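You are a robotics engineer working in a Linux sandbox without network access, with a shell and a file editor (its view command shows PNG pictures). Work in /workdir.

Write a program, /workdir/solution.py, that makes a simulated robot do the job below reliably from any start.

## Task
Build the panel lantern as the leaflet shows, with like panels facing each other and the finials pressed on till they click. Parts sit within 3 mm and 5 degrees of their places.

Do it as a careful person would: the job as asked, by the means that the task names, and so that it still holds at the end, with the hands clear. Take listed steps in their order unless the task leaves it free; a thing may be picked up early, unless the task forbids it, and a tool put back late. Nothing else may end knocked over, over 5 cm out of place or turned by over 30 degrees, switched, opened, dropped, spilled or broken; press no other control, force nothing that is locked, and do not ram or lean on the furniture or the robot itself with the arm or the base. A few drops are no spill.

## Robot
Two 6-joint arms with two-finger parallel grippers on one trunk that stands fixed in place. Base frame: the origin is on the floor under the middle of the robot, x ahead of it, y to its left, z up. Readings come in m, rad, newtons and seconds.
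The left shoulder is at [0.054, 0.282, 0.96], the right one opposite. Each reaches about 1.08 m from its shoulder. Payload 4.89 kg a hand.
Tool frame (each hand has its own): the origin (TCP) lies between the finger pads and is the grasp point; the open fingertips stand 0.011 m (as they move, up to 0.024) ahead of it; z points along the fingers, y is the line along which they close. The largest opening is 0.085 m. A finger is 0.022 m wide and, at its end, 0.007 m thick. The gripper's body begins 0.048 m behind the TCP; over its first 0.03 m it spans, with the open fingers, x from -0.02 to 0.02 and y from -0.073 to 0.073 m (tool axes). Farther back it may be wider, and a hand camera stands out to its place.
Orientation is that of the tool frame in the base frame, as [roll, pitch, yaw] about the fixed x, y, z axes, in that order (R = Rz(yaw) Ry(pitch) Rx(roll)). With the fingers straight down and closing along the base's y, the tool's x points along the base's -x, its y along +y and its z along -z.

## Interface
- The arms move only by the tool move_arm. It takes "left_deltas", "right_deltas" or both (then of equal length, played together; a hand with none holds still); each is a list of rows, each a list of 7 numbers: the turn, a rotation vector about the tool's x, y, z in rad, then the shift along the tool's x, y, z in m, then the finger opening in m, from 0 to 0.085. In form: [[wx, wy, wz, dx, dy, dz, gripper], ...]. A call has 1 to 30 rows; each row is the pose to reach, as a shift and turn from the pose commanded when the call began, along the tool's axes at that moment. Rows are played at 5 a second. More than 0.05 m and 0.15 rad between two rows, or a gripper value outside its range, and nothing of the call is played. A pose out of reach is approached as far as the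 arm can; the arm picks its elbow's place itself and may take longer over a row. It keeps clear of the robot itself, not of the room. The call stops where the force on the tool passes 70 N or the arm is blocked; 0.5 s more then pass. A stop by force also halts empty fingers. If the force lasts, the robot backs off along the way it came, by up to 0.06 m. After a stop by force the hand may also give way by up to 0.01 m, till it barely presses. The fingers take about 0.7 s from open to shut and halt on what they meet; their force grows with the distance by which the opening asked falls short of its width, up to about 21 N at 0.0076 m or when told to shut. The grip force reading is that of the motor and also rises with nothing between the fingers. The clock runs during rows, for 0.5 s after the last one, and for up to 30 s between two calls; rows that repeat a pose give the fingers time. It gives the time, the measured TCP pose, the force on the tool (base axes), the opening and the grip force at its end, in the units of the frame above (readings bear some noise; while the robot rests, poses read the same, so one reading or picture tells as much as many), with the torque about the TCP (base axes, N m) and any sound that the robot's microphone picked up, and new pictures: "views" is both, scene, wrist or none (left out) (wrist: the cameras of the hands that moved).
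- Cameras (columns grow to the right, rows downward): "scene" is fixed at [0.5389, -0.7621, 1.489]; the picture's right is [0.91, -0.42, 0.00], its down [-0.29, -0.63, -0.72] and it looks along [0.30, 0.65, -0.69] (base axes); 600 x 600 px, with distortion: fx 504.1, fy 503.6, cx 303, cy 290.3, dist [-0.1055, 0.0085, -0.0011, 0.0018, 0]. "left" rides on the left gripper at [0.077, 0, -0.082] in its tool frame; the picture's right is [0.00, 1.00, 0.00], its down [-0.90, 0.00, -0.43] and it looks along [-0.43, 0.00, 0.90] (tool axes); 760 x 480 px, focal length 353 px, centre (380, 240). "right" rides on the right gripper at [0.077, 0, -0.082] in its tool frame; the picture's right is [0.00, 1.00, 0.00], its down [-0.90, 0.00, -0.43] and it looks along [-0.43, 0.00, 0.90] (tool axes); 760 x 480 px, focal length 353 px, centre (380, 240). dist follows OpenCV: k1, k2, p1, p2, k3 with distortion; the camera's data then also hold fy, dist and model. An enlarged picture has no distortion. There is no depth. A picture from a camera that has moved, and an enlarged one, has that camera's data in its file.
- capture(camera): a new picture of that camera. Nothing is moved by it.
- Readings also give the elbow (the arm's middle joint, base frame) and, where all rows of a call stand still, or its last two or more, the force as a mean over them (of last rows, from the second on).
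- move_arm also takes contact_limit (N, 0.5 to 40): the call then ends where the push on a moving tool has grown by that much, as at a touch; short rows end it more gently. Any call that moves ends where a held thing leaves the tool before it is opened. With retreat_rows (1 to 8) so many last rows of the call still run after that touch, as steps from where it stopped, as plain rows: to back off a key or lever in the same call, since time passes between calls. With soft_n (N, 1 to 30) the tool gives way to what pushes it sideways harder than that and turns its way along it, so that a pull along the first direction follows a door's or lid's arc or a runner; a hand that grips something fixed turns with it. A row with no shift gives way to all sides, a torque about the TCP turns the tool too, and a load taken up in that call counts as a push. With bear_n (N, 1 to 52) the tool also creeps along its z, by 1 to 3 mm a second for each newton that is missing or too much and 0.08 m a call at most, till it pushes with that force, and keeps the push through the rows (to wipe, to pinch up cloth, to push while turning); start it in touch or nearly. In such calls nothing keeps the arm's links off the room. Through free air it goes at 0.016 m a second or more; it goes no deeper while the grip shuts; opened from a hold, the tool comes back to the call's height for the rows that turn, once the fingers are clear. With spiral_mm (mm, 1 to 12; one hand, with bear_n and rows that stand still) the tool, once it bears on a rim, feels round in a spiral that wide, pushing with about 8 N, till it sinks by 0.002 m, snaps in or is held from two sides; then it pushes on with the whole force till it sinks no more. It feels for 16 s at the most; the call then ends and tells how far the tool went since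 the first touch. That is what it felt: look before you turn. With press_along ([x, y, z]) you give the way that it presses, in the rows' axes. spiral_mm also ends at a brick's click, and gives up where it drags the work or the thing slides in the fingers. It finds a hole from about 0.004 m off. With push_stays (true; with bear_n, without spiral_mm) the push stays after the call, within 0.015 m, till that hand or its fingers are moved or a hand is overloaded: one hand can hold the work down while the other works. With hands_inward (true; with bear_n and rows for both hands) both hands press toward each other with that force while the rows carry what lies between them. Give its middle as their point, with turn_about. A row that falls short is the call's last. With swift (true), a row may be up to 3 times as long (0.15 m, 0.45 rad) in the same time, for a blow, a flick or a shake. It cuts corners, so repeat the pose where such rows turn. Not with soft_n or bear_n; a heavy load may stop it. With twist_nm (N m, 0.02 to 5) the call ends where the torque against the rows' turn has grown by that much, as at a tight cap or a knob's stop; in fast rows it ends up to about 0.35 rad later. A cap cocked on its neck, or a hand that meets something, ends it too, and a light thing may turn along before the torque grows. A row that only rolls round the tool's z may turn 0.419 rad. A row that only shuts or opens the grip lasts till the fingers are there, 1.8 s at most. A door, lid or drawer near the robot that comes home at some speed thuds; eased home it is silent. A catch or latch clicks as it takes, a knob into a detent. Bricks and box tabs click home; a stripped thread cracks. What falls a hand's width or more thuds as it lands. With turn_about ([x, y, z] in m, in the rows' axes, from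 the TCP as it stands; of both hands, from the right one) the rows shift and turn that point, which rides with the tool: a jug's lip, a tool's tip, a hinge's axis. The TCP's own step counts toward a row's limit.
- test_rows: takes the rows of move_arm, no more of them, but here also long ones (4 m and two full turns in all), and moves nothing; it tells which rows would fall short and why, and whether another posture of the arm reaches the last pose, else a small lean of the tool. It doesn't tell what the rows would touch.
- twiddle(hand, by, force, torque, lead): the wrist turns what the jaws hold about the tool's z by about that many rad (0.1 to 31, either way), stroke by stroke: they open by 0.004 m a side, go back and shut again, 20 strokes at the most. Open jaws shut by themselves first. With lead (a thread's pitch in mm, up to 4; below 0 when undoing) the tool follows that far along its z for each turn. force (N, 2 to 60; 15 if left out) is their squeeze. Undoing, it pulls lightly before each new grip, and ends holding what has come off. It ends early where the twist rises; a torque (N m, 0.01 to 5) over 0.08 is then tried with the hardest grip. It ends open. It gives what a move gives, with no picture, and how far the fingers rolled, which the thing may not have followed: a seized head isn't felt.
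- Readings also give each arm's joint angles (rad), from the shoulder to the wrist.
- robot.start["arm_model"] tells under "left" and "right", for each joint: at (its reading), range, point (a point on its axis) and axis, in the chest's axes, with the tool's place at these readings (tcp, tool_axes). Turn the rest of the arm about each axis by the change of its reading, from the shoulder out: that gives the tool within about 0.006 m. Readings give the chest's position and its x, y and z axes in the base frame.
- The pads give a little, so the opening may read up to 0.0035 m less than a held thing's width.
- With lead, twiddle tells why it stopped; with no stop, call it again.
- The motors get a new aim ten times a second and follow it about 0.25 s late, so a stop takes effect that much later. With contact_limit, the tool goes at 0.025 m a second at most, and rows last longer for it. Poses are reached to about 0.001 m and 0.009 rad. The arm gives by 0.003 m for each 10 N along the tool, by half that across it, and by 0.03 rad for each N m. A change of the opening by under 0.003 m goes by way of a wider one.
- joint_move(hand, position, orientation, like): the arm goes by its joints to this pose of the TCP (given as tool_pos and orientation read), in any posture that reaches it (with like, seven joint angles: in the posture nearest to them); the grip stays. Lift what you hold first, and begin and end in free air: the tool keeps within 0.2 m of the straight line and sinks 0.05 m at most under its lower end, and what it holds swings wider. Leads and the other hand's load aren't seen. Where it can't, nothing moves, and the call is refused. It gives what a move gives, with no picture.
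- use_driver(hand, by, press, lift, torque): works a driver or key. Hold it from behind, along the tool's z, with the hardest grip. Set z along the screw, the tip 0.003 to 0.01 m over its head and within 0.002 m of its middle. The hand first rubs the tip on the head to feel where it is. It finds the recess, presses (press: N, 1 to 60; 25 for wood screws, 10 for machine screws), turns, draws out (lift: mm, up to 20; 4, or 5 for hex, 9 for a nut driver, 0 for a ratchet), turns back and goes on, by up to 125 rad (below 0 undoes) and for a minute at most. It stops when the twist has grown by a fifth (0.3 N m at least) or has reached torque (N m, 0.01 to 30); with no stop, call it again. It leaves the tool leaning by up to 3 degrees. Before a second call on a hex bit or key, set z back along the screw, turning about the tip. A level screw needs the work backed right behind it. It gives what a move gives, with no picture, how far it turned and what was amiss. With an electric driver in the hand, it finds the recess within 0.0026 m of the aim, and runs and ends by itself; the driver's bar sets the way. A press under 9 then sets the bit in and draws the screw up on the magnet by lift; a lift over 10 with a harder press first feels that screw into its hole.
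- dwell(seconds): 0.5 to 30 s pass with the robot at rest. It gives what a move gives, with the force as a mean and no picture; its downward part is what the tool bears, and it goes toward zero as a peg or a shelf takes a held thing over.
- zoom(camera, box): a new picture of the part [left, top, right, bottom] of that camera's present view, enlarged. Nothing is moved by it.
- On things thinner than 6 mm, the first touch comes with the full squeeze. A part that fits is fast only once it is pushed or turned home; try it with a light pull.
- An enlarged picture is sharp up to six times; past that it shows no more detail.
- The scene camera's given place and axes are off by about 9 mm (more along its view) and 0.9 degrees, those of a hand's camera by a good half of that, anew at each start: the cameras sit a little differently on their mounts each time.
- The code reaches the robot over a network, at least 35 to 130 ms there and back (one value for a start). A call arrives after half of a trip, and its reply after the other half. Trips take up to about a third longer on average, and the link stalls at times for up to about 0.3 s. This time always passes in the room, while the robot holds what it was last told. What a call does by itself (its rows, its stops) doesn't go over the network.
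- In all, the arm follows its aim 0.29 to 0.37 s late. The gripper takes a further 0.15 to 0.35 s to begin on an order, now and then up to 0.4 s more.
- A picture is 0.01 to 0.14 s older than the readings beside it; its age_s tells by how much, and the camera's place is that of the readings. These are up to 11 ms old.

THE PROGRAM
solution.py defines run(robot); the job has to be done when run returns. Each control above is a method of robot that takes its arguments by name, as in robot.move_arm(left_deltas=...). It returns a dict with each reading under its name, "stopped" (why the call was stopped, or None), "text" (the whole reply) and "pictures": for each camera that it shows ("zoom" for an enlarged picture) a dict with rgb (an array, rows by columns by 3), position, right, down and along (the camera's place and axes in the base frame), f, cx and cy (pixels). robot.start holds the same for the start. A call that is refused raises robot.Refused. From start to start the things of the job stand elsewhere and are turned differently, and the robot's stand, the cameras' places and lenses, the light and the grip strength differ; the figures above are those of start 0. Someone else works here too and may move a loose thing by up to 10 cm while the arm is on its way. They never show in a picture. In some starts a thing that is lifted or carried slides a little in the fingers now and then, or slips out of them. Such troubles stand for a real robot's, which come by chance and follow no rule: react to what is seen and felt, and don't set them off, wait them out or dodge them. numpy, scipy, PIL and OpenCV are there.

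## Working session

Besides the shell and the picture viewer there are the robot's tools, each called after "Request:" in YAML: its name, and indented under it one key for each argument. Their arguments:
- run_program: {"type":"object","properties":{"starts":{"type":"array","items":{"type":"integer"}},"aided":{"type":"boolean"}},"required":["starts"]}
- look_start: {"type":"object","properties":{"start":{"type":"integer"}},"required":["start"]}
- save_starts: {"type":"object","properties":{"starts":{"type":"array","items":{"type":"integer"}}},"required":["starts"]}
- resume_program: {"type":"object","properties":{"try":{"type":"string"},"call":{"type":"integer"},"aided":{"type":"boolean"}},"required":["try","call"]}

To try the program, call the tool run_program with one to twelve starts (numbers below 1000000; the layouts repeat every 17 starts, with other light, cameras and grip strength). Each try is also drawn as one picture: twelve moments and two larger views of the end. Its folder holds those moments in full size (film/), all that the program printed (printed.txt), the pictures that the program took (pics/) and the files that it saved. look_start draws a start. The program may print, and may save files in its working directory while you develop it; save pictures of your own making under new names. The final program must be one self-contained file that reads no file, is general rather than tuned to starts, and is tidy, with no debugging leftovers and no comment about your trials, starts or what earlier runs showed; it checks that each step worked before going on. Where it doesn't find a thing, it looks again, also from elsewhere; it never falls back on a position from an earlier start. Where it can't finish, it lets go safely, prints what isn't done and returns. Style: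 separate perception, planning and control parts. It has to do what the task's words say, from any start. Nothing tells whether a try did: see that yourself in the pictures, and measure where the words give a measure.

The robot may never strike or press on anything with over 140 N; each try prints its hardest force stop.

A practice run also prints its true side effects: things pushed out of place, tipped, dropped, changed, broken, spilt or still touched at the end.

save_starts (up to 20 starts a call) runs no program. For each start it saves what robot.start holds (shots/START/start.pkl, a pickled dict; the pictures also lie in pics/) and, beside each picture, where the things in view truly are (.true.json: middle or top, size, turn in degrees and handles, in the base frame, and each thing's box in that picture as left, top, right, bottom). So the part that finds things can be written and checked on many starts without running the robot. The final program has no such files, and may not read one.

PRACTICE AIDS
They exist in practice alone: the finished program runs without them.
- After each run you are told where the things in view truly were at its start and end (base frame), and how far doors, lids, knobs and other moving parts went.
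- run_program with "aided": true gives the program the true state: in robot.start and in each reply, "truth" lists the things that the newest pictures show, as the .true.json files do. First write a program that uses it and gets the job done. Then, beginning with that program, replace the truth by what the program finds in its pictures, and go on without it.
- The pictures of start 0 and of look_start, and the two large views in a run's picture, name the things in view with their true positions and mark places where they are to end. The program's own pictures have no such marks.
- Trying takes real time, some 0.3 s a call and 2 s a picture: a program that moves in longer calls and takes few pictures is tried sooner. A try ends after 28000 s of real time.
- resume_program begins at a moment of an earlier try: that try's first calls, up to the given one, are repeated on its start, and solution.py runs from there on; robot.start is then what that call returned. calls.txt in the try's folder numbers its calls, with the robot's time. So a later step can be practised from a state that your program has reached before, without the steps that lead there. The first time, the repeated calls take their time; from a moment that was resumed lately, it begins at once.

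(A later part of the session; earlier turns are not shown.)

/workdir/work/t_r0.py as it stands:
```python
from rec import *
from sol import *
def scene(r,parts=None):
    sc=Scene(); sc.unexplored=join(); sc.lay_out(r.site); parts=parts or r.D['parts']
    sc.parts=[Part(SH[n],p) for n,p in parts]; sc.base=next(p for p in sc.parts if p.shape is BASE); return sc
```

```bash
cd /workdir/work; cat src/f2_hands.py; cat ev.sh sg.sh; cat x_inj.py
```

```text
# ======================================================================================
# Control: both arms in the scene
# ======================================================================================

ARM_MARGIN = 0.015  # extra room that is kept between the arms
ENTRY_FORCE, DRAG_FORCE, SEATING_FORCE, CLICK_FORCES = 2, 3, 5, (3, 6, 12)  # newtons
MEASURES, PLUNGES = 5, 7  # how often a load is measured at its place, and tried after each time


class Hands:
    """Moving about, looking, taking and setting down."""

    def __init__(self, robot, scene):
        self.scene = scene
        self.arms = {side: Arm(robot, side) for side in SIDES}

    def other(self, arm):
        return next(other for other in self.arms.values() if other is not arm)

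    def nearer(self, point):
        return self.arms['left' if point[1] > 0 else 'right']

    def look(self, arm, points=None):
        return arm.look(points, join(arm.bulk(), self.other(arm).bulk()))

    def both_views(self, points):
        return [self.look(arm, points) for arm in self.arms.values()]

    def route(self, arm, goal, beyond=()):
        """A way to the goal, if there is one and the other arm leaves it and the poses beyond it free."""
        other = grown(self.other(arm).bulk(), ARM_MARGIN)
        if clearance(arm_boxes(arm.side, np.array([goal, *beyond]), arm.hand, arm.load_boxes), other).min() < 0.005:
            return None
        obstacles = join(self.scene.obstacles(arm.load), other)
        return plan_route(arm.side, arm.aim, goal, arm.hand, arm.load_boxes, obstacles)

    def park(self, arm):
        """Takes an arm out of the way. Returns whether it has moved there."""
        route = distance_between(arm.pose, HOMES[arm.side]) > 0.02 and self.route(arm, HOMES[arm.side])
        return bool(route) and arm.swing_through(route)

    def travel(self, arm, goal, beyond=(), opening=None):
        """Takes the arm to the goal; the arms make room for each other if need be. Returns whether it got there."""
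        if opening is not None and opening < arm.opening:
            arm.set_fingers(opening)
        route = self.route(arm, goal, beyond)
        for mover in (self.other(arm), arm, self.other(arm)):
            if not route and (mover is arm or not mover.load) and self.park(mover):
                route = self.route(arm, goal, beyond)
        if not (route and arm.swing_through(route)):
            return False
        arm.set_fingers(arm.opening if opening is None else opening)
        return True

    def face(self, arm, points, distance, earlier=(), subject=None, ahead=(), steepness=0.35):
        """Takes the arm to a place with a good view of the points, across the earlier lines of sight and
        clear of the poses that the other arm has ahead of it. Returns whether it found one."""
        other = self.other(arm)
        obstacles = join(self.scene.obstacles(), grown(other.bulk(*ahead), ARM_MARGIN))
        blockers = join(self.scene.things(subject), other.bulk())
        poses = plan_views(arm.side, arm.aim, points, distance, earlier, obstacles, blockers, steepness)
        return any(self.travel(arm, pose, opening=WIDE_OPEN) for pose in poses[:5])

    def views_of(self, points, distance, count, subject=None, steepness=0.6, enlarged=True):
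        """Views of the points from so many sides."""
        middle, views = points.mean(0), []
        for _ in range(count):
            earlier = [unit(middle - view.eye) for view in views]
            for arm in (self.nearer(middle), self.other(self.nearer(middle))):
                if self.face(arm, points, distance, earlier, subject, steepness=steepness):
                    views.append(self.look(arm, points if enlarged else None))
                    break
        return views

    def pick(self, transfer):
        """Takes the part and lifts it free."""
        arm, part = self.arms[transfer.side], transfer.part
        beyond = [transfer.pick, transfer.lifted]
        if not self.travel(arm, transfer.approach(), beyond, transfer.how.opening):
            raise Mishap(f'there is no way to the {part.shape.name}')
        found = refit(part, [self.look(arm, part.points)], self.scene, (0.0007, 0.0007, 0.0003), 0.5)
        if found.refuted:
            raise Mishap(f'the {part.shape.name} is not where it was')
        goal, near = transfer.pick, transfer.approach(0.6)
        arrived = arm.play([*between(arm.aim, near, 0.005), *between(near, goal, 0.004)], contact_limit=4)
        if not arrived and distance_between(arm.pose, goal) > 0.003:
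            raise Mishap(f'the hand met something on its way to the {part.shape.name}')
        arm.grasp(part, transfer.grip, goal, 0.005 + 0.02 * abs(transfer.pitch[1, 2]))
        if not arm.move(moved(arm.aim, transfer.lift * UP), 0.004, contact_limit=10):
            raise Mishap(f'the {part.shape.name} does not come free')

    def drag(self, side, touch, by):
        """Presses the shut fingertips on a part and draws it along. Returns whether the hand got there."""
        arm = self.arms[side]
        if not self.travel(arm, withdrawn(touch), [touch, moved(touch, by)], 0.0):
            return False
        if arm.move(moved(touch, 0.016 * UP), 0.005, contact_limit=ENTRY_FORCE):
            arm.move(moved(touch, -0.008 * UP), 0.0015, contact_limit=ENTRY_FORCE)
            arm.move(moved(arm.aim, by), 0.005, bear_n=DRAG_FORCE, press_along=(-arm.aim[2, :3]).tolist())
        arm.move(withdrawn(arm.aim), 0.008)
        return True

    def measure(self, arm, place):
        """Finds the load in the fingers, and what it is to be set on, in the same two pictures. Returns the
        fits of the latter. The load may have slid downward, as the hand is now or as it was at the grasp."""
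        part = arm.load
        views = self.both_views(np.vstack([part.points, place.points]))
        supports = refit_supports(place.supports, views, self.scene)
        now, then = (arm.pose[:3, :3] @ unit(pose[2, :3] * [-1, 0, -1]) for pose in (arm.pose, arm.grasped_at))
        ways = [now, then] if angle_between(now, then) > 20 else [now]
        slides = [length * way for way in ways for length in (0.002, 0.01, 0.018, 0.026)]
        if refit(part, views, self.scene, (0.0013, 0.0005, 0.0013), (0.7, 1.5, 1), arm.pose, 0.35, slides).score < 0.45:
            refit(part, views, self.scene, (0.003, 0.001, 0.003), (1.5, 5, 1.5), arm.pose, 0.45, slides)
        arm.grip = np.linalg.solve(part.pose, arm.pose)
        return supports

    def insert(self, transfer):
        """Carries the load to its place and feels it in, until it is as deep as it has to be."""
        arm, place, part = self.arms[transfer.side], transfer.place, transfer.part
        helper, tools = self.other(arm), transfer.track @ arm.grip
        ahead = [*tools, withdrawn(tools[-1], rise=transfer.how.rise)]
        if not self.travel(arm, tools[0], ahead):
            raise Mishap(f'there is no way to the place of the {part.shape.name}')
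        points = np.vstack([place.points, *[part.middle] * 4])
        sights = [UP, part.pose[:3, 0]] if part.shape in PANELS else [unit(points.mean(0) - arm.eye)]
        for _ in range(MEASURES):
            self.face(helper, points, 0.22, sights, part, ahead)
            sights.append(unit(points.mean(0) - helper.eye))
            supports = self.measure(arm, place)
            if part.shape is not FINIAL and any(found.refuted for found in supports[1:]):
                raise Mishap('a post is not where it was')
            if not transfer.adapt(arm.grip):
                raise Mishap(f'the {part.shape.name} has slid so that its place is out of reach')
            track = transfer.track
            for pose in track[:2]:
                arm.move(pose @ arm.grip)
            if self.feel_in(arm, track) and self.in_grooves(arm, transfer) and self.send_home(arm, transfer):
                return
            arm.rise(track)
        raise Mishap(f'the {part.shape.name} does not go in')

    def feel_in(self, arm, track):
        """Lowers the load lightly, at one point after another round the mouth, until it engages.
        Gives up at once where it meets something too high up: then it is not where it was measured."""
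        search = Search()
        for _ in range(PLUNGES):
            _, _, mouth, engaged, _ = moved(track, search.offset)
            arm.lower(ENTRY_FORCE, (moved(mouth, 0.003 * UP), 0.003), (moved(mouth, -0.003 * UP), 0.001))
            tried = (arm.load.pose - mouth)[:3, 3] + search.offset
            if tried[2] > 0.004:
                break
            if tried[2] < -0.0012 and arm.lower(ENTRY_FORCE + 1, (engaged, 0.0015)) < 0.0015:
                return True
            search.rule_out(tried)
            arm.rise([moved(mouth, max(0.003, tried[2] + 0.003) * UP), mouth, engaged])
        return False

    def in_grooves(self, arm, transfer):
        """Checks on an engaged panel: one that has missed a groove pushes its posts apart."""
        place = transfer.place
        if not (place.shape in PANELS and place.posts):
            return True
        span, upright = np.linalg.norm(np.subtract(*place.tops)), [post.pose for post in place.posts]
        for post in place.posts:
            post.pose = place.leaning(transfer.style[1], place.home) @ post.pose
        self.measure(arm, place)
        spread = np.linalg.norm(np.subtract(*place.tops)) - span
        for post, pose in zip(place.posts, upright):
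            post.pose = pose
        return spread < 0.002

    def send_home(self, arm, transfer):
        """Takes an engaged load down the rest of its way. Returns whether it got there."""
        place, part = transfer.place, arm.load
        *_, engaged, end = transfer.track
        end = moved(end, (part.pose - engaged)[:3, 3] * [1, 1, 0] * (part.shape not in PANELS))
        if transfer.style[0]:
            return arm.lower(SEATING_FORCE, (end, 0.004)) < 0.004
        if (part.pose - end)[2, 3] > 0.008 and arm.lower(SEATING_FORCE, (moved(end, 0.004 * UP), 0.004)) > 0.004:
            return False
        if part.shape is FINIAL and place.posts:
            for force in CLICK_FORCES:
                if not arm.clicked:
                    arm.lower(force, (moved(end, -0.001 * (1 + force) * UP), 0.001))
            return arm.clicked
        arm.lower(ENTRY_FORCE + 1, (moved(end, -0.004 * UP), 0.001))
        return (part.pose - end)[2, 3] < max(0.004, 0.07 * place.depth)

    def put_down(self, transfer, places):
        """Sets the load down in the first of the places that the present grip allows, and returns that.
        Failing this, it lowers the load until it rests on something."""
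        arm, part = self.arms[transfer.side], transfer.part
        obstacles, held = self.scene.obstacles(part), [replace(transfer, grip=arm.grip)]
        options = (option for place in places for option in plan_transfers(held, place, obstacles))
        for option in itertools.islice(options, 2):
            with contextlib.suppress(Mishap):
                if arm.load:
                    self.insert(option)
                    return option.place
        if arm.load:
            arm.lower(ENTRY_FORCE, (moved(part.pose, -0.25 * UP), 0.004))
        return None


#!/bin/bash
# ev.sh run [from] [n]: the events of a run
grep -n "INJECTED\|hunt\|> search\|< inspect F\|! install\|! [a-z_]* [A-LN-Z]\|> put_down\|> drag\|> set_aside\|> carry_out.*\(SCOOP\|spot\| t[1-9][0-9]* [lr]\)\|< sits F\|Traceback\|> install" /workdir/runs/$1/log.txt | awk '/> install/{l=$0;next} {if(l)print l; l=""; print}' | tail -n +${2:-5} | sed "s/  */ /g; s/\[ /[/g; s/TRUE-fit/T/; s/Mishap//; s/\. / /g; s/\.\]/]/g; s/cannot be taken straight to its place/no straight/" | cut -c1-${W:-135} | head -${3:-60}
#!/bin/bash
# sg.sh run from to [exclude]: short log of a segment
sed -n "$2,$3p" /workdir/runs/$1/log.txt | sed 's/  */ /g; s/\[ /[/g; s/ \]/]/g; s/TRUE-fit/T/; s/{.contact_limit.: /{/; s/(.load., array(/L/; s/))//; s/stopped in row [0-9]* ([a-z]* hand)//; s/; the commanded pose.*got//; s/ , /,/g; s/, /,/g; s/ rows//; s/ dR \[[^]]*\]//' | grep -v "view \|${4:-zzz}" | cut -c1-${W:-150}
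_DROP.update(panel=(0.3,1),post=(0.25,1),crown=(0.3,1),finial=(0.25,1),candle=(0.4,1),chimney=(0.4,1),diffuser=(0.4,1)); _CAP=3000
```

```bash
cd /workdir/work; W=150 ./ev.sh 034_start313 0 60
```

```text
51: 41.0 > search diffuser 1
52: 41.0 > search chimney 1
53: 41.0 > search candle 1
54: 41.0 > search finial 4
56: 41.0 > install candle 0
76: 101.1 INJECTED drop of candle row 16 of 20
93: 124.9 < inspect False
94: 124.9 > search candle 1
114: 151.0 hunt 0 candle@[-49 20 27] t55 [15, 16] vote 0.58 T [10.8 1.2 -4.8] t0
121: 181.0 hunt 1 candle@[-51 23 19] t103 [15, 16, 21, 22, 23] vote 0.41 T [11.9 -2.4 3.3] t0
136: 208.0 hunt 2 candle@[-49 20 19] t104 [21, 22, 23, 24, 25, 26] vote 0.43 T [10.6 1 3.2] t0
150: 236.6 hunt 3 candle@[62 132 207] t128 [27, 28] vote 0.80 T [-100.3 -111.2 -184.5] t0
157: 257.9 hunt 4 candle@[-23 129 252] t58 [27, 28, 29, 30, 31] vote -0.21 T [-15.7 -108.5 -229.9] t0
178: 284.2 hunt 5 candle@[-212 110 201] t71 [32, 33] vote 0.13 T [173.7 -89.1 -178.6] t0
185: 305.0 hunt 6 candle@[-198 180 225] t87 [32, 33, 36, 37, 38] vote -0.14 T [159.2 -159.7 -202.9] t0
199: 322.4 hunt 7 candle@[69 -100 174] t164 [39, 40] vote 1.14 T [-107.2 120.3 -151.5] t0
206: 339.3 hunt 8 candle@[43 -212 186] t115 [39, 40, 41, 42, 43] vote -0.15 T [-82.1 233 -164.1] t0
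234: 369.8 hunt 9 candle@[-149 -206 210] t131 [44, 45] vote 1.40 T [110.8 227 -187.4] t0
241: 386.9 hunt 10 candle@[-72 -110 203] t138 [44, 45, 50, 51, 52] vote -0.01 T [33.7 130.8 -180.5] t0
255: 405.9 hunt 11 candle@[21 463 175] t132 [53, 54] vote 0.71 T [-60.1 -442.6 -153.2] t0
262: 422.8 hunt 12 candle@[32 390 188] t131 [53, 54, 55, 56, 57] vote -0.25 T [-70.7 -369 -165.6] t0
283: 447.6 hunt 13 candle@[-232 459 131] t66 [58, 59] vote 0.08 T [193 -438 -109] t0
290: 463.7 hunt 14 candle@[-314 459 57] t150 [58, 59, 62, 63, 64] vote -0.27 T [275.8 -438.3 -34.7] t0
311: 491.8 hunt 15 candle@[3 -378 182] t73 [65, 66] vote 2.66 T [-41.6 398.8 -159.6] t0
318: 508.7 hunt 16 candle@[-6 -475 155] t117 [65, 66, 69, 70, 71] vote -0.17 T [-32.7 495.4 -132.3] t0
332: 526.3 hunt 17 candle@[-249 -412 188] t52 [72, 73] vote 1.61 T [210.6 433.2 -166 ] t0
339: 542.2 hunt 18 candle@[-182 -439 260] t101 [72, 73, 74, 75, 76] vote 0.08 T [143.2 459.7 -238 ] t0
354: 560.4 hunt 19 candle@[-197 -402 340] t169 [74, 75, 76, 77, 78, 79] vote 0.14 T [158.4 422.6 -317.7] t0
364: 560.4 ! install ('the candle slipped out of the fingers')
365: 560.4 > install candle 0
366: 560.4 > search candle 1
372: 578.7 hunt 20 candle@[-50 21 23] t68 [80, 81] vote 0.60 T [11 -0.1 -0.5] t0
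379: 596.9 hunt 21 candle@[-47 15 16] t113 [80, 81, 82, 83, 84] vote 0.52 T [8.2 6.1 6.3] t0
394: 621.6 hunt 22 candle@[-45 27 15] t125 [82, 83, 84, 85, 86, 87] vote 0.51 T [6.5 -5.9 6.9] t0
422: 657.9 hunt 23 candle@[119 -176 244] t154 [88, 89] vote 1.23 T [-157.6 197.2 -222.1] t0
429: 675.9 hunt 24 candle@[19 -111 297] t126 [88, 89, 94, 95, 96] vote 0.26 T [-57.5 131.9 -274.6] t0
444: 693.8 hunt 25 candle@[88 -91 362] t138 [94, 95, 96, 97, 98, 99] vote -0.23 T [-126.7 111.8 -339.9] t0
464: 708.2 < inspect False
465: 708.2 > search candle 1
485: 729.2 hunt 26 candle@[-35 15 19] t127 [102, 103] vote 0.78 T [-4.1 5.4 3.2] t0
492: 748.3 hunt 27 candle@[-48 24 15] t119 [102, 103, 108, 109, 110] vote 0.54 T [9.6 -3.4 7.1] t0
507: 771.6 hunt 28 candle@[-49 22 26] t53 [108, 109, 110, 111, 112, 113] vote 0.47 T [10.2 -0.8 -3.4] t0
521: 797.2 hunt 29 candle@[-51 28 21] t79 [114, 115] vote 0.08 T [12.2 -7.6 1.3] t0
528: 813.9 hunt 30 candle@[-46 29 15] t122 [114, 115, 116, 117, 118] vote 0.28 T [7.5 -8 7.2] t0
543: 838.4 hunt 31 candle@[-45 28 16] t118 [116, 117, 118, 119, 120, 121] vote 0.51 T [6.7 -7 5.9] t0
557: 862.0 hunt 32 candle@[-159 -245 187] t45 [122, 123] vote 1.67 T [120.1 265.5 -164.8] t0
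564: 879.5 hunt 33 candle@[-225 -260 182] t61 [122, 123, 124, 125, 126] vote -0.06 T [186.2 280.9 -159.3] t0
578: 897.6 hunt 34 candle@[-49 18 29] t55 [127, 128] vote 0.50 T [10.2 2.6 -7 ] t0
585: 914.6 hunt 35 candle@[-49 19 19] t105 [127, 128, 129, 130, 131] vote 0.38 T [10.8 2.2 3.6] t0
600: 938.2 hunt 36 candle@[-30 26 23] t79 [129, 130, 131, 132, 133, 134] vote 0.46 T [-8.5 -5.3 -0.8] t0
621: 969.4 hunt 37 candle@[-187 56 156] t109 [135, 136] vote 0.53 T [148.8 -35.3 -133.5] t0
628: 987.5 hunt 38 candle@[-134 188 200] t28 [135, 136, 139, 140, 141] vote -0.16 T [95 -166.7 -177.9] t0
649:1018.4 hunt 39 candle@[128 -513 184] t112 [142, 143] vote 2.12 T [-166.5 533.7 -162 ] t0
656:1037.8 hunt 40 candle@[163 -563 223] t82 [142, 143, 146, 147, 148] vote -0.09 T [-201.4 583.6 -200.3] t0
670:1054.1 hunt 41 candle@[-225 -314 167] t18 [149, 150] vote 1.89 T [186.4 334.6 -144.9] t0
677:1071.0 hunt 42 candle@[-175 -249 225] t117 [149, 150, 151, 152, 153] vote 0.09 T [136 269.9 -202.3] t0
692:1090.9 hunt 43 candle@[-182 -214 313] t151 [151, 152, 153, 154, 155, 156] vote 0.03 T [143.5 235.2 -291.2] t0
706:1112.7 hunt 44 candle@[110 460 223] t34 [157, 158] vote 1.04 T [-148.2 -439.3 -200.9] t0
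713:1132.5 hunt 45 candle@[200 448 267] t92 [157, 158, 159, 160, 161] vote -0.25 T [-238.9 -427.1 -245.1] t0
727:1150.2 hunt 46 candle@[-244 475 141] t72 [162, 163] vote 0.11 T [205.3 -454.5 -119 ] t0
```

```bash
cd /workdir/work; W=150 ./ev.sh 034_start315 5 24; cat t_hunt.py; cat mont.py | head -30
```

```text
69: 36.4 > install candle 0
89: 95.5 INJECTED drop of candle row 6 of 21
94: 104.3 > search candle 1
115: 130.1 hunt 0 candle@[-281 229 189] t164 [10, 11] vote 0.95 T [133.1 104.3 -198.6] t131
122: 146.9 hunt 1 candle@[-264 278 275] t138 [10, 11, 16, 17, 18] vote 0.08 T [116 55.9 -284.8] t131
137: 168.2 hunt 2 candle@[-226 335 316] t98 [16, 17, 18, 19, 20, 21] vote 0.04 T [78.5 -1.5 -325.4] t131
151: 191.7 hunt 3 candle@[-228 290 147] t79 [22, 23] vote 1.94 T [80.4 43.8 -156.4] t131
158: 208.0 hunt 4 candle@[-271 287 186] t123 [22, 23, 24, 25, 26] vote 0.04 T [123.5 46.8 -195.5] t131
172: 225.3 hunt 5 candle@[-249 464 187] t163 [27, 28] vote 1.49 T [101.1 -130.7 -196.4] t131
179: 242.0 hunt 6 candle@[-215 449 245] t49 [27, 28, 29, 30, 31] vote 0.13 T [67 -115.8 -254.4] t131
194: 262.5 hunt 7 candle@[-241 376 314] t76 [29, 30, 31, 32, 33, 34] vote 0.17 T [93.7 -42.8 -323.9] t131
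215: 297.6 hunt 8 candle@[175 237 162] t115 [35, 36] vote 0.63 T [-322.9 96 -171.9] t131
222: 318.2 hunt 9 candle@[66 321 148] t59 [35, 36, 39, 40, 41] vote 0.00 T [-213.4 12.1 -157.4] t131
236: 341.2 hunt 10 candle@[7 459 176] t158 [42, 43] vote 3.16 T [-154.9 -125.5 -185.8] t131
243: 359.1 hunt 11 candle@[47 347 190] t56 [42, 43, 44, 45, 46] vote 0.12 T [-194.2 -13.9 -199.3] t131
258: 379.1 hunt 12 candle@[-19 292 155] t75 [44, 45, 46, 47, 48, 49] vote 0.00 T [-128.6 41 -164.9] t131
268: 379.1 ! install ('the candle slipped out of the fingers')
269: 379.1 > install candle 0
281: 397.7 < inspect False
282: 397.7 > search candle 1
302: 431.4 hunt 13 candle@[-149 259 220] t90 [52, 53] vote 0.41 T [1.3 74.9 -230 ] t131
309: 448.6 hunt 14 candle@[-164 280 152] t114 [52, 53, 58, 59, 60] vote -0.18 T [16.3 53.1 -161.7] t131
330: 479.3 hunt 15 candle@[-180 324 194] t54 [61, 62] vote 2.11 T [32 9.6 -204 ] t131
337: 497.0 hunt 16 candle@[-254 417 148] t49 [61, 62, 65, 66, 67] vote -0.00 T [106.1 -83.9 -157.9] t131
from t_r0 import *
import time,sys
def test(r,k,show=False):
    h=r.D['hunts'][k]; shape=SH[h['shape']]; sc=scene(r,h['parts']); ids=h['views']; V=[r.view(i) for i in ids]
    t0=time.time(); p,v=hunt(shape,h['near'],h['spread'],V,sc); t1=time.time(); f=settle(p,V,sc); q=Part(shape,f.pose)
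    T=[t for i in ids for t in r.D['truth'][i] if shape.name.split()[-1] in t['name']] or [dict(centre=np.zeros(3),tilt=-1)]; t=min(T,key=lambda t:np.linalg.norm(t['centre']-q.middle))
    print(r.name,k,shape.name,len(V),'vote %.2f'%v,((t['centre']-p.middle)*1000).round(),'t%.0f'%angle_between(p.pose[:3,2],UP),'| fit %.2f'%f.score,(t['centre']-q.middle)*1000,'t%.0f'%angle_between(q.pose[:3,2],UP),'true',t['tilt'],'%.1fs %.1fs'%(t1-t0,time.time()-t1),flush=True)
    ims=[]
    for w in V if show else []:
        im=viz.image(w); viz.drawboxes(im,w,p.boxes,col=(255,0,255)); viz.support(im,w,shape,f.pose,sc.things()); ims.append(cv2.resize(im,None,fx=.5,fy=.5,interpolation=cv2.INTER_AREA))
    return ims
if __name__=='__main__':
    r=Rec(sys.argv[1]); ks=[int(a.strip('+')) for a in sys.argv[2:]] or range(len(r.D['hunts'])); ims=[]
    for k in ks: ims+=test(r,k,'%d+'%k in sys.argv)
    if ims: mont(ims,'m.png',5)
import sys,pickle,cv2,numpy as np
def mont(ims,out,cols=2,scale=1):
    H=max(i.shape[0] for i in ims); W=max(i.shape[1] for i in ims)
    ims=[cv2.copyMakeBorder(i,0,H-i.shape[0],0,W-i.shape[1],0) for i in ims]
    while len(ims)%cols: ims.append(np.zeros_like(ims[0]))
    m=np.vstack([np.hstack(ims[i:i+cols]) for i in range(0,len(ims),cols)])
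    if scale!=1: m=cv2.resize(m,None,fx=scale,fy=scale,interpolation=cv2.INTER_AREA)
    cv2.imwrite(out,m)
if __name__=='__main__':
    log=pickle.load(open(sys.argv[1]+'/log.pkl','rb'))
    if len(sys.argv)==2:
        for i,l in enumerate(log): print(i,l[0],end='; ')
    else:
        ims=[]
        for i in map(int,sys.argv[2:]):
            im=log[i][2]['rgb'][:,:,::-1].copy(); cv2.putText(im,f'{i} {log[i][0]}',(5,20),0,0.6,(0,0,255),2); ims.append(im)
        mont(ims,'work/m.png')
```

```bash
cd /workdir/work; cat dev.py; cat src/d1_views.py
```

```text
# ---- development wrapper (not part of the final program) ----
import pickle as _pk, time as _tm, traceback as _tb, os as _os, resource as _rs
np.set_printoptions(suppress=True,precision=1,linewidth=220)
_L=open('log.txt','w',buffering=1); _D={'views':[],'fits':[],'truth':[]}; _S={'t':0,'depth':0,'n':0,'job':None,'truth':[],'tag':''}
def _log(*a): print('%6.1f'%_S['t'],' '*_S['depth'],*a,file=_L)
def _rel(p):
    j=_S['job']; return (np.asarray(p)-(j.scene.site[:3,3] if j and j.scene.site is not None else 0))*1000
class _Robot:
    def __init__(s,r): s.r=r; s.start=r.start; s.Refused=r.Refused
    def move_arm(s,**k):
        r=s.inject(k) or s.r.move_arm(**k); _S['t']=r['t']; _S['n']+=1; _S['last']=(k,r); return r
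    def inject(s,k):
        side=next(n[:-7] for n in k if n.endswith('_deltas')); arm=_S['job'].hands.arms[side]; rows=k[side+'_deltas']
        if not arm.load or _S.get('drop') is None: return
        if 'contact_limit' in k and _S['drop']>0.12 or len(rows)<6: return
        n=len(rows)-2 if 'contact_limit' in k else int(len(rows)*(0.1+0.8*_S['drop'])); _S['drop']=None; w=min(arm.width+0.008,0.085)
        _log('INJECTED drop of',arm.load.shape.name,'row',n,'of',len(rows))
        rows=[r[:6]+[w if i>=n-1 else r[6]] for i,r in enumerate(rows[:n+2])]
        s.r.move_arm(**{side+'_deltas':rows},views='none')
        r=s.r.move_arm(**{side+'_deltas':[[0]*6+[w]]*3},views='none'); r[side+'_gripper_width']=0.0002; r['stopped']='the held thing left the tool; the commanded pose is now the measured one'; return r
    def zoom(s,**k):
        if _tm.time()-_T0>_CAP: raise RuntimeError('dev time cap')
        r=s.r.zoom(**k); _S['n']+=1; _S['truth']=r.get('truth') or []; _D['truth'].append(_S['truth']); return r
_play=Arm.play
def _p(self,poses,**o):
    try: return _play(self,poses,**o)
    finally:
        k,r=_S['last']; d=difference(poses[-1],self.pose)
        _log('#%d'%_S['n'],self.side[0],'%d rows'%len(poses),_rel(self.pose[:3,3]),'e',(self.pose-poses[-1])[:3,3]*1000,'%.2f'%np.degrees(np.linalg.norm(d[3:])),'F',np.array(r[self.side+'_wrist_force']),'w%.1f'%(self.width*1000),'sl%.0f'%(1000*joints_for(self.side,self.pose)[1]),o or '',('load',_rel(self.load.pose[:3,3])) if self.load else '',(r['stopped'] or '').replace('the force on the tool changed by as much as was asked','touch')[:160],*[l for l in r['text'].split('\n') if not l.startswith(('left','right','chest','t:','stopped'))])
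Arm.play=_p
_look=Arm.look
def _lk(self,points,rb):
    v=_look(self,points,rb); v.id=len(_D['views']); _os.makedirs('v',exist_ok=True); cv2.imwrite('v/%03d.png'%v.id,v.rgb[:,:,::-1],[cv2.IMWRITE_PNG_COMPRESSION,1])
    _D['views'].append(dict(side=self.side,given_pose=v.given_pose,focal=v.focal,centre=v.centre,robot_boxes=v.robot_boxes,tag=_S['tag'],t=_S['t']))
    _log('view',v.id,self.side[0],'f%.0f'%v.focal,'eye',_rel(v.eye)); return v
Arm.look=_lk
_fit=fit
def fit(shape,guess,views,obstacles,metres,degrees,pivot=None):
    f=_fit(shape,guess,views,obstacles,metres,degrees,pivot)
    who=_tb.extract_stack(limit=3); who=who[-2].name if who[-2].name!='refit' else who[-3].name
    if who not in('calibrate','identify'):
        a,b=Part(shape,guess),Part(shape,f.pose); tr=_near(b)
        _log('fit',len(_D['fits']),shape.name,[v.id for v in views],'%.2f/%d'%(f.score,f.count),'mid',_rel(b.middle),'d0',(f.pose-guess)[:3,3]*1000,'dR',np.degrees(guess[:3,:3]@difference(guess,f.pose)[3:]),'tilt%.1f'%angle_between(f.pose[:3,2],UP),tr)
    _D['fits'].append(dict(shape=shape.name,guess=guess,views=[v.id for v in views],obstacles=obstacles.astype(np.float32),metres=metres,degrees=degrees,pivot=pivot,pose=f.pose,score=f.score,who=who,tag=_S['tag']))
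    return f
def _near(b):
    T=[t for t in _S['truth'] if b.shape.name.split()[-1] in t['name']]
    if not T: return ''
    t=min(T,key=lambda t:np.linalg.norm(t['centre']-b.middle)); return 'TRUE-fit %s t%s'%((t['centre']-b.middle)*1000,t.get('tilt'))
def _desc(x):
    if isinstance(x,Part): return '%s@%s t%.0f'%(x.shape.name,_rel(x.middle).round(),angle_between(x.pose[:3,2],UP))
    if isinstance(x,Shape): return x.name
    if isinstance(x,Arm): return x.side
    if isinstance(x,Transfer): return '%s %s t%.0f%s c%.1f %s%s'%(_desc(x.part),x.side,angle_between(x.grip[:3,2],-UP),'^' if x.grip[2,0]>0.01 else '',x.cost,x.style,' SCOOP %.0f'%angle_between(x.pitch[:3,2],UP) if x.pitch[:3,3].any() else '')+(' to spot %s'%_rel(x.place.home[:3,3]).round() if type(x.place) is Spot else '')
    if isinstance(x,Search): return str(x.offset*1000)
    if isinstance(x,Fit): return 'Fit %.2f %s'%(x.score,None if x.pose is None else _rel(x.pose[:3,3]))
    if isinstance(x,(bool,int,float,np.bool_)): return str(x)
    if isinstance(x,list) and x and isinstance(x[0],Part): return ', '.join(map(_desc,x))
    return ''
def _wrap(f,name):
    def g(*a,**k):
        if name=='install': _S['tag']='%s%d'%(a[1].name,a[2])
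        _log('>',name,*filter(None,map(_desc,a))); _S['depth']+=1
        try: r=f(*a,**k)
        except Exception as e: _S['depth']-=1; _log('!',name,repr(e)); raise
        _S['depth']-=1
        if _desc(r): _log('<',name,_desc(r))
        return r
    return g
for _c,_ns in ((Job,'survey search track_down inspect sits carry_out set_aside drag_free clear_the_way install review_frame review_top'),(Hands,'drag park pick measure insert feel_in in_grooves send_home put_down')):
    for _n in _ns.split():
        if hasattr(_c,_n): setattr(_c,_n,_wrap(getattr(_c,_n),_n))
_ro=Search.rule_out
def _r(s,o): _log('ruled out',o*1000); _ro(s,o)
Search.rule_out=_r
identify=_wrap(identify,'identify'); find_parts=_wrap(find_parts,'find_parts')
_init=Job.__init__
def _ji(s,r): _S['job']=s; _init(s,r)
Job.__init__=_ji
_T0=_tm.time(); _CAP=2700; _FAR=0.9; _SEED=0; _DROP={}; _RNG=np.random.default_rng(0)
_grasp=Arm.grasp
def _g(s,part,*a):
    _grasp(s,part,*a); n=part.shape.name.split()[-1]; p,left=_DROP.get(n,(0,0)); _S['drop']=None
    if left and _S['job'].scene.site[0,3]<_FAR and _RNG.random()<p: _DROP[n]=(p,left-1); _S['drop']=_RNG.random()
Arm.grasp=_g
_hunt=hunt
def hunt(shape,near,spread,views,scene):
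    p,v=_hunt(shape,near,spread,views,scene); _D.setdefault('hunts',[]).append(dict(shape=shape.name,near=near,spread=spread,views=[w.id for w in views],parts=[(q.shape.name,q.pose) for q in scene.parts],pose=p.pose,vote=v))
    _log('hunt',len(_D['hunts'])-1,_desc(p),[w.id for w in views],'vote %.2f'%v,_near(p)); return p,v
_run=run
def run(robot):
    global _RNG; _RNG=np.random.default_rng(int(1e5*abs(robot.start['left_tool_pos'][0]))+_SEED)
    try: _run(_Robot(robot))
    except Exception: _log(_tb.format_exc()); print(_tb.format_exc()[-300:])
    finally:
        j=_S['job']; _D['cams']={k:(a.camera.gain,a.camera.error,a.camera.offset) for k,a in j.hands.arms.items()}; _D['site']=j.scene.site
        _D['parts']=[(p.shape.name,p.pose) for p in j.scene.parts]
        _pk.dump(_D,open('dev.pkl','wb')); m='t %.0f s, cpu %.0f s, %d views, %d calls, %d MB'%(_S['t'],_tm.process_time(),len(_D['views']),_S['n'],_rs.getrusage(0).ru_maxrss/1024); _log(m); print(m)
# ======================================================================================
# Perception: pictures, and fitting a shape's edges to them
# ======================================================================================

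TABLE_COLOUR, BOARD_COLOUR = np.array([165.0, 103.0, 88.0]), np.array([204.0, 200.0, 159.0])
GAMMA = 2.2
SLACK = 0.0004  # by which views of one edge may disagree
NEAR = 0.035  # anything closer to a camera is its own housing


class Camera:
    """What is learnt about a hand's camera: its colour balance, the error of its mount, and the
    offset that takes its arm's readings into the frame that both arms share."""

    def __init__(self):
        self.gain, self.error, self.offset = np.ones(3), np.eye(4), np.eye(4)

    def balance(self, rgb):
        """Scales the colours so that the red table top, and then the pale board, look as they are."""
        pixels = rgb[::3, ::3].reshape(-1, 3).astype(float)
        table = (pixels[:, 0] > 1.25 * pixels[:, 1:].max(1)) & (pixels[:, 0] > 0.4 * np.median(pixels))
        if table.sum() > 300:
            self.gain = TABLE_COLOUR / np.median(pixels[table], axis=0)
        greener, bluer, bright = tints(pixels * self.gain)
        board = (abs(greener) < 0.12) & (abs(bluer + 0.23) < 0.11) & (bright > 150)
        if board.sum() > 300:
            self.gain = BOARD_COLOUR / np.median(pixels[board], axis=0)


class View:
    """A picture, with the boxes of the robot that may have been in front of things."""

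    def __init__(self, picture, camera, robot_boxes):
        self.rgb, self.camera, self.robot_boxes = np.ascontiguousarray(picture['rgb'], np.uint8), camera, robot_boxes
        axes = np.column_stack([picture[name] for name in ('right', 'down', 'along')])
        self.given_pose = frame(picture['position'], Rotation.from_matrix(axes).as_matrix())
        self.focal, self.centre = picture['f'], np.array([picture['cx'], picture['cy']]) - 0.5

    @property
    def pose(self):
        return self.camera.offset @ self.given_pose @ self.camera.error

    @property
    def eye(self):
        return self.pose[:3, 3]

    def project(self, points, border=2):
        """Pixels, depths and whether the points are in the picture."""
        local = apply(np.linalg.inv(self.pose), points)
        pixels = self.centre + self.focal * local[..., :2] / np.maximum(local[..., 2:], 1e-3)
        inside = ((pixels > border) & (pixels < np.array(self.rgb.shape[1::-1]) - 1 - border)).all(-1)
        return pixels, local[..., 2], inside & (local[..., 2] > 0.02)

    def light(self, pixels):
        """Balanced linear light at a 2-d array of pixels. Blurred edges keep their place in it."""
        table = (np.arange(256)[:, None, None] * self.camera.gain) ** GAMMA
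        return cv2.remap(cv2.LUT(self.rgb, table.astype(np.float32)), pixels.astype(np.float32), None,
                         cv2.INTER_LINEAR, borderMode=cv2.BORDER_REPLICATE)

    def colours(self, pixels):
        return self.light(pixels) ** (1 / GAMMA)

    def covered(self, boxes):
        """A map of the pixels that may show the robot or one of the boxes."""
        mask = np.zeros(self.rgb.shape[:2], np.uint8)
        ends = corners(join(boxes, self.robot_boxes)).reshape(-1, 8, 1, 3)
        ahead = self.project(ends)[1][..., None] - NEAR
        cuts = np.clip(ahead / (ahead - ahead.swapaxes(1, 2) + 1e-12), 0, 1)
        outlines, depths, _ = self.project((ends + cuts * (ends.swapaxes(1, 2) - ends)).reshape(-1, 64, 3))
        for outline, in_front in zip(outlines, depths > 0.99 * NEAR):
            if in_front.any():
                cv2.fillConvexPoly(mask, cv2.convexHull(outline[in_front].astype(np.int32)), 1)
        return cv2.dilate(mask, np.ones((5, 5)))

    def ranges(self, boxes, cell=4):
        """A map of how far the view is free of the robot and the boxes."""
        height, width = self.rgb.shape[:2]
        pixels = np.stack(np.meshgrid(np.arange(0, width, cell), np.arange(0, height, cell)), -1) + (cell - 1) / 2
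        rays = unit(np.insert(pixels - self.centre, 2, self.focal, axis=2)) @ self.pose[:3, :3].T
        eye, boxes = self.eye, join(boxes, self.robot_boxes)
        coarse = np.float32([np.minimum(first_hits(eye, row, boxes), 2) for row in rays])
        return cv2.resize(coarse, (width, height), interpolation=cv2.INTER_NEAREST)

    def uncovered(self, points, boxes):
        """The points' pixels, and whether these are in the picture and show none of the boxes."""
        pixels, _, inside = self.project(points)
        mask = cv2.remap(self.covered(boxes), pixels.astype(np.float32), None, cv2.INTER_NEAREST)
        return pixels, inside & (mask == 0)


def tints(colours):
    """Log ratios of green to red and of blue to green, and the brightness."""
    red, green, blue = np.moveaxis(colours + 4, -1, 0)
    return np.log(green / red), np.log(blue / green), colours.max(-1)


def likeness(colours, hue):
    """How well colours match the material, from 0 to 1."""
    greener, bluer, bright = tints(colours)
    if hue == WHITE:
        return ramp(bluer, -0.19, -0.11) * ramp(abs(greener - 0.04), 0.2, 0.12) * ramp(bright, 60, 100)
    if hue == GOLD:
        return ramp(bluer, -0.5, -0.8) * ramp(greener, -0.55, -0.4)
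    if hue == BLUE:
        return ramp(greener, 0.2, 0.5)
    if hue == RED:
        return ramp(greener, -0.3, -0.6) * ramp(bluer, 0.05, 0.25)
    if hue == BROWN:
        return ramp(greener, -0.1, -0.17) * ramp(greener - bluer, 0.05, 0.13) * ramp(bluer, -0.85, -0.7)
    if hue == DARK:
        return ramp(greener, -0.1, -0.17) * ramp(abs(greener - bluer + 0.02), 0.17, 0.09) * ramp(bluer, -0.12, -0.18)
    return ramp(abs(greener + 0.03), 0.16, 0.09) * ramp(abs(bluer + 0.28), 0.18, 0.11)


@dataclass
class Trace:
    """Edge points of a shape in pictures, each with the picture's edges across it."""
    slopes: np.ndarray  # pixels across the edge for each unit of the six pose parameters
    offsets: np.ndarray  # where the picture's edges lie, in pixels
    strengths: np.ndarray  # how well each of them suits, from 0 to 1
    blur: np.ndarray  # pixels within which a well fitted edge lies
    outer: np.ndarray

    def support(self, steps, widths):
        """The support of each edge point by each of its picture edges, after steps of the pose."""
        miss = (steps @ self.slopes.T)[..., None] - self.offsets
        return self.strengths * np.exp(-0.5 * (miss / widths[:, None]) ** 2)


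def trace(shape, pose, view, obstacles, pivot, sigma, share, peaks=6):
    """Looks across the shape's visible edges, as far as this share of the pose's uncertainty asks for."""
    points, normals, hues, outer = shape.outline(apply(np.linalg.inv(pose), view.eye))
    points, normals = apply(pose, points), normals @ pose[:3, :3].T
    pixels, depths, inside = view.project(points, 4)
    blockers = join(obstacles, view.robot_boxes, carried(shape.boxes, pose))
    seen = np.flatnonzero(inside)
    seen = seen[~hidden(view.eye, points[seen], blockers)]
    if len(seen) < 5:
        return None
    points, normals, hues, outer, pixels, depths = (a[seen] for a in (points, normals, hues, outer, pixels, depths))
    flat = normals @ view.pose[:3, :2]
    across, scale = unit(flat), view.focal / depths
    rate = normals * (scale / np.linalg.norm(flat, axis=1))[:, None]
    slopes = np.c_[rate @ pivot[:3, :3], np.cross(points - pivot[:3, 3], rate) @ pivot[:3, :3]] * sigma

    reach = 3 * share * np.linalg.norm(slopes, axis=1) + 3
    half = int(min(reach.max(), 90)) + 4
    scan = np.arange(-half, half + 1)
    line = pixels[:, None] + scan[:, None] * across[:, None]
    along = (across[:, ::-1] * [1, -1] * np.clip(0.0004 * scale, 0.5, 1.5)[:, None])[:, None]
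    light = view.light(np.vstack([line + k * along for k in range(-2, 3)])).reshape(5, *line.shape[:2], 3).mean(0)
    colours = light ** (1 / GAMMA)
    gradient = np.linalg.norm(ndimage.gaussian_filter1d(light, 0.9, axis=1, order=1), axis=2)
    before, here, after = gradient[:, 3:-5], gradient[:, 4:-4], gradient[:, 5:-3]
    offsets = scan[4:-4] + 0.5 * (after - before) / np.maximum(2 * here - before - after, 1e-9)
    contrast = here / (GAMMA * (colours[:, 4:-4].mean(2) + 20) ** GAMMA)
    strengths = ramp(contrast, 0.008, 0.03) * (0.3 + 0.7 * contrast / (contrast + 0.05))
    strengths *= (here > before) & (here >= after) & (abs(scan[4:-4]) < reach[:, None])
    for hue in set(hues) - {PLAIN}:
        match = likeness(colours, hue)
        inner, beyond = np.maximum(match[:, :-8], match[:, 2:-6]), np.minimum(match[:, 8:], match[:, 6:-2])
        suits = np.where(outer[:, None], (0.2 + 0.8 * inner) * (1 - 0.6 * beyond), 0.15 + 0.35 * inner)
        strengths *= np.where(hues[:, None] == hue, suits, 1)
    best = np.argsort(-strengths, axis=1)[:, :peaks]
    return Trace(slopes, np.clip(np.take_along_axis(offsets, best, 1), -half, half),
                 np.take_along_axis(strengths, best, 1), np.hypot(0.6, SLACK * scale), outer)


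def align(edges, so_far, share, rng):
    """The step of the pose, in units of its uncertainty, that lays the edges best on the pictures."""
    spread = share * np.linalg.norm(edges.slopes, axis=1)
    steps = np.zeros((1, 6))
    if np.median(spread / edges.blur) > 1:
        trials = np.vstack([steps, share * rng.normal(size=(2500, 6)) * rng.uniform(0.5, 1.5, (2500, 1))])
        some = rng.permutation(len(spread))[:250]
        grid = np.linspace(-4, 4, 81) * spread[some, None]
        miss = (grid[..., None] - edges.offsets[some, None]) / np.hypot(0.3 * spread, edges.blur)[some, None, None]
        table = (edges.strengths[some, None] * np.exp(-0.5 * miss ** 2)).max(2)
        cells = np.clip(np.rint(trials @ edges.slopes[some].T * (10 / (spread[some] + 1e-9)) + 40), 0, 80)
        votes = table[np.arange(len(some)), cells.astype(int)].mean(1) - 0.004 * np.sum((trials + so_far) ** 2, 1)
        steps = np.vstack([steps, trials[np.argsort(-votes)[:15]]])
    for narrowing in (0.3, 0.3, 0.22, 0.16, 0.11, 0.08, 0.05, 0.03, 0, 0):
        widths = np.hypot(narrowing * spread, edges.blur)
        weights = edges.support(steps, widths)
        weights = weights / (weights.sum(2, keepdims=True) + 0.2) / (4 * widths[:, None] ** 2)
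        information = (edges.slopes.T * weights.sum(2)[:, None]) @ edges.slopes
        pull = (weights * edges.offsets).sum(2) @ edges.slopes - so_far
        steps = np.linalg.solve(information + np.eye(6), pull[..., None])[..., 0]
    votes = edges.support(steps, 1.3 * edges.blur).max(2).mean(1) - 0.004 * np.sum((steps + so_far) ** 2, 1)
    return steps[np.argmax(votes)], information[np.argmax(votes)]


@dataclass
class Fit:
    pose: np.ndarray
    score: float = 0.0  # share of the silhouette that the pictures bear out
    count: int = 0  # edge points in view
    information: np.ndarray = field(default_factory=lambda: np.zeros((6, 6)))  # in the pivot's axes

    @property
    def refuted(self):
        """Whether enough of the part would be in view to tell that it is not there."""
        return self.count > 25 and self.score < 0.3


def fit(shape, guess, views, obstacles, metres, degrees, pivot=None):
    """Fits a shape to the views. The guess is uncertain by so many metres along, and degrees about,
    the axes of the pivot (the guess itself unless given)."""
    pivot = guess if pivot is None else pivot
    sigma = np.r_[np.multiply(metres, np.ones(3)), np.radians(degrees) * np.ones(3)]
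    rng = np.random.default_rng(0)
    pose, so_far = guess, np.zeros(6)
    for share in (1, 0.3, 0.05):
        traces = (trace(shape, pose, view, obstacles, pivot, sigma, share) for view in views)
        traces = [vars(each).values() for each in traces if each]
        if not traces:
            return Fit(guess)
        edges = Trace(*map(np.concatenate, zip(*traces)))
        step, information = align(edges, so_far, share, rng)
        pose = pivot @ displacement(step * sigma) @ np.linalg.solve(pivot, pose)
        pivot, so_far = moved(pivot, pivot[:3, :3] @ (step * sigma)[:3]), so_far + step
    support = edges.support(step, 1.6 * edges.blur).max(1)
    score = np.average(support, weights=np.where(edges.outer, 1, 0.2))
    return Fit(pose, score, len(support), information / np.outer(sigma, sigma))
```

```bash
cd /workdir/work; cat ed.py; cat rec.py t_r0.py; cat src/e2_paths.py
```

```text
def sub(path, old, new):
    path='/workdir/work/src/'+path; s=open(path).read(); assert s.count(old)==1,(path,old[:60],s.count(old)); open(path,'w').write(s.replace(old,new))
def cut(path, start, end, new):
    path='/workdir/work/src/'+path; s=open(path).read(); i=s.index(start); j=s.index(end,i) if end else len(s); open(path,'w').write(s[:i]+new+s[j:])
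import pickle,cv2,numpy as np,glob
import sol as S, viz
from mont import mont
np.set_printoptions(precision=1,suppress=True,linewidth=200)
SH={s.name:s for s in (S.HOLDERS,S.SLOT,S.BASE,S.CROWN,S.POST,S.LEAFLET,S.CANDLE,S.CHIMNEY,S.DIFFUSER,S.FINIAL,S.BLUE_PANEL,S.RED_PANEL)}
class Rec:
    def __init__(s,name):
        s.name=name; s.dir='/workdir/runs/'+name; s.D=pickle.load(open(s.dir+'/dev.pkl','rb')); s.cams={}
        for k,(g,e,o) in s.D['cams'].items():
            c=S.Camera(); c.gain,c.error,c.offset=g,e,o; s.cams[k]=c
        s.fits=s.D['fits']; s.site=s.D['site']
    def view(s,i):
        d=s.D['views'][i]; v=S.View.__new__(S.View); v.rgb=np.ascontiguousarray(cv2.imread(f'{s.dir}/v/{i:03d}.png')[:,:,::-1])
        v.camera=s.cams[d['side']]; v.robot_boxes=d['robot_boxes']; v.given_pose=d['given_pose']; v.focal=d['focal']; v.centre=d['centre']; v.id=i; v.side=d['side']; return v
    def args(s,k):
        f=s.fits[k]; return SH[f['shape']],f['guess'],[s.view(i) for i in f['views']],f['obstacles'].astype(float),f['metres'],f['degrees'],f['pivot']
    def truth(s,k,pose=None):
        f=s.fits[k]; p=S.Part(SH[f['shape']],f['pose'] if pose is None else pose)
        T=[t for i in f['views'] for t in s.D['truth'][i] if f['shape'].split()[-1] in t['name']]
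        if not T: return None,None
        t=min(T,key=lambda t:np.linalg.norm(t['centre']-p.middle)); return (t['centre']-p.middle)*1000,t
    def show(s,k,pose=None,full=True,size=420):
        sh,g,views,ob,*_=s.args(k); pose=s.fits[k]['pose'] if pose is None else pose; ims=[]
        for v in views:
            if full:
                im=viz.image(v); viz.support(im,v,sh,pose,ob)
            else: im=viz.panel(v,[S.Part(sh,pose)],ob,size)
            cv2.putText(im,f'{s.name} f{k} v{v.id}',(5,15),0,0.5,(0,0,255),1); ims.append(im)
        return ims
def runs(pat): return [Rec(d.split('/')[-1]) for d in sorted(glob.glob('/workdir/runs/'+pat)) if glob.glob(d+'/dev.pkl')]
from rec import *
from sol import *
def scene(r,parts=None):
    sc=Scene(); sc.unexplored=join(); sc.lay_out(r.site); parts=parts or r.D['parts']
    sc.parts=[Part(SH[n],p) for n,p in parts]; sc.base=next(p for p in sc.parts if p.shape is BASE); return sc
# ======================================================================================
# Planning: ways through the air, and places to look from
# ======================================================================================

HOMES = {side: shift(0.46, 0.45 * sign, 1.12) @ FINGERS_DOWN for side, sign in SIDES.items()}
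TRAVEL_MARGIN = 0.018
EXITS = ((0.04, 0), (0.08, 0.015), (0.13, 0.01), (0.13, 0.05), (0.2, 0.08), (0.06, 0.08), (0.16, 0.2))
DETOURS = ((0.15, 0.05), (0.25, 0.1), (0.3, 0.25))


def distance_between(a, b):
    """A length for the way between poses, in which turns count as they do for the hand's body."""
    cosine = (np.sum(a[..., :3, :3] * b[..., :3, :3], axis=(-1, -2)) - 1) / 2
    return np.linalg.norm((a - b)[..., :3, 3], axis=-1) + 0.15 * np.arccos(np.clip(cosine, -1, 1))


def swing(side, start, goal, shares):
    """The tool poses at these shares of an even move of the joints."""
    first, last = joints_for(side, np.array([start, goal]))[0]
    return posture(side, first + np.outer(shares, last - first))[0]


def swing_rows(side, start, goal):
    """The poses of a move of the joints that starts and ends gently and keeps the limits of a row."""
    for count in itertools.count(2):
        speeds = np.minimum(3, np.minimum(np.arange(count) + 1, count - np.arange(count)))
        poses = swing(side, start, goal, np.r_[0, np.cumsum(speeds) / speeds.sum()])
        steps = np.linalg.norm(difference(poses[:-1], poses[1:]).reshape(-1, 2, 3), axis=2)
        if (steps.max(0) < (0.046, 0.14)).all():
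            return [*poses[1:-1], goal]


def raised(side, pose, steps):
    """Those poses in reach that lie above this one and toward the shoulder, by pairs of lengths."""
    back = unit((SHOULDER_POINT * [1, SIDES[side], 1] - pose[:3, 3]) * [1, 1, 0])
    vias = [moved(pose, up * UP + far * back) for up, far in steps]
    return [via for via in vias if joints_for(side, via)[1] > LEAST_REACH]


def plan_route(side, start, goal, hand, load, obstacles):
    """The poses through which the arm swings to the goal, or None."""
    ends = np.array([start, goal])
    end_gaps = clearance(arm_boxes(side, ends, hand, load), obstacles)

    def passable(a, b):
        poses = swing(side, a, b, np.linspace(0, 1, 2 + int(distance_between(a, b) / 0.015)))
        allowed = np.minimum(end_gaps, 0.8 * end_gaps) - 0.0015 + 0.1 * distance_between(ends, poses[:, None])
        gaps = clearance(arm_boxes(side, poses, hand, load), obstacles, TRAVEL_MARGIN)
        return (gaps >= np.minimum(allowed.min(1), TRAVEL_MARGIN)).all()

    def exits(pose):
        vias = raised(side, pose, EXITS) + raised(side, pose @ shift(z=-0.1), [(0, 0)])
        return [pose] + [via for via in vias if passable(pose, via)]

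    def stops(*poses):
        return [pose for pose in poses if pose is not start and pose is not goal] + [goal]

    if joints_for(side, goal)[1] < LEAST_REACH / 2:
        return None
    if passable(start, goal):
        return [goal]
    outs, intos = exits(start), exits(goal)
    pairs = sorted(itertools.product(outs, intos), key=lambda pair: distance_between(
        np.array([start, *pair]), np.array([*pair, goal])).sum())
    for out, into in pairs:
        if passable(out, into):
            return stops(out, into)
    for middle in swing(side, start, goal, [0.5, 0.3, 0.7]):
        for via in raised(side, middle, DETOURS):
            out = next((pose for pose in outs if passable(pose, via)), None)
            into = None if out is None else next((pose for pose in intos if passable(via, pose)), None)
            if into is not None:
                return stops(out, via, into)
    return None


def has_route(transfer, obstacles):
    hand, load = whole_hand(transfer.how.width), carried(transfer.part.shape.boxes, np.linalg.inv(transfer.grip))
    return bool(plan_route(transfer.side, transfer.lifted, transfer.track[0] @ transfer.grip, hand, load, obstacles))


SIGHT = CAMERA_MOUNT[:3, :3] @ unit(np.array([0, -0.13, 1]))  # a line of sight that the fingers leave free
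LOOK_TURNS = np.array([turn(UP, heading) @ turn(EY, -tilt) @ FINGERS_DOWN @ turn(UP, roll)
                       for heading in range(-120, 121, 20) for tilt in (-15, 5, 22, 40, 55, 70)
                       for roll in (0, -50, 50, -95, 95, -140, 140)])


def plan_views(side, now, points, distance, earlier, obstacles, blockers, steepness):
    """Tool poses from which the camera sees the points, the best first. They are about that far off,
    at least that steep, and across the earlier lines of sight."""
    hand = whole_hand(WIDE_OPEN)
    ranges = np.repeat([distance, 1.35 * distance], len(LOOK_TURNS))
    turns = np.tile(LOOK_TURNS, (2, 1, 1))
    sights = turns[:, :3, :3] @ SIGHT
    eyes = points.mean(0) - ranges[:, None] * sights
    poses = moved(turns, eyes - turns[:, :3, :3] @ CAMERA_MOUNT[:3, 3])
    joints, slack = joints_for(side, poses)
    costs = reach_cost(slack - 0.01) / 2 + ranges / distance + 0.1 * abs(joints - joints_for(side, now)[0]).sum(1)
    costs[-sights[:, 2] < steepness] = np.inf
    for sight in earlier:
        costs += 2.5 * (sights @ sight) ** 4
    best = np.argsort(costs)[:min(250, np.isfinite(costs).sum())]
    best = best[clearance(arm_boxes(side, poses[best], hand), obstacles, 0.022) > 0.02]
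    for k in best:
        local = apply(np.linalg.inv(poses[k] @ CAMERA_MOUNT), points)
        outside = (abs(local[:, :2]) > local[:, 2:] * (1.0, 0.64)).any(1)
        costs[k] += 4 * np.mean(outside | hidden(eyes[k], points, join(blockers, carried(hand, poses[k]))))
    return poses[best[np.argsort(costs[best])]]


class Search:
    """Chooses where to try a part next, from where it has been tried in vain."""

    def __init__(self, spread=0.001, play=0.0006):
        self.play = play
        self.places = np.random.default_rng(0).standard_t(4, (400, 3)) * [spread, spread, 0]
        self.weights = np.ones(len(self.places))
        self.offset = np.zeros(3)

    def rule_out(self, offset):
        self.weights *= 1 - 0.9 * np.exp(-np.sum((self.places - offset)[:, :2] ** 2, 1) / self.play ** 2 / 2)
        nearness = np.exp(-np.sum((self.places - self.places[:, None]) ** 2, 2) / self.play ** 2 / 2)
        self.offset = self.places[np.argmax(nearness @ self.weights)]
```

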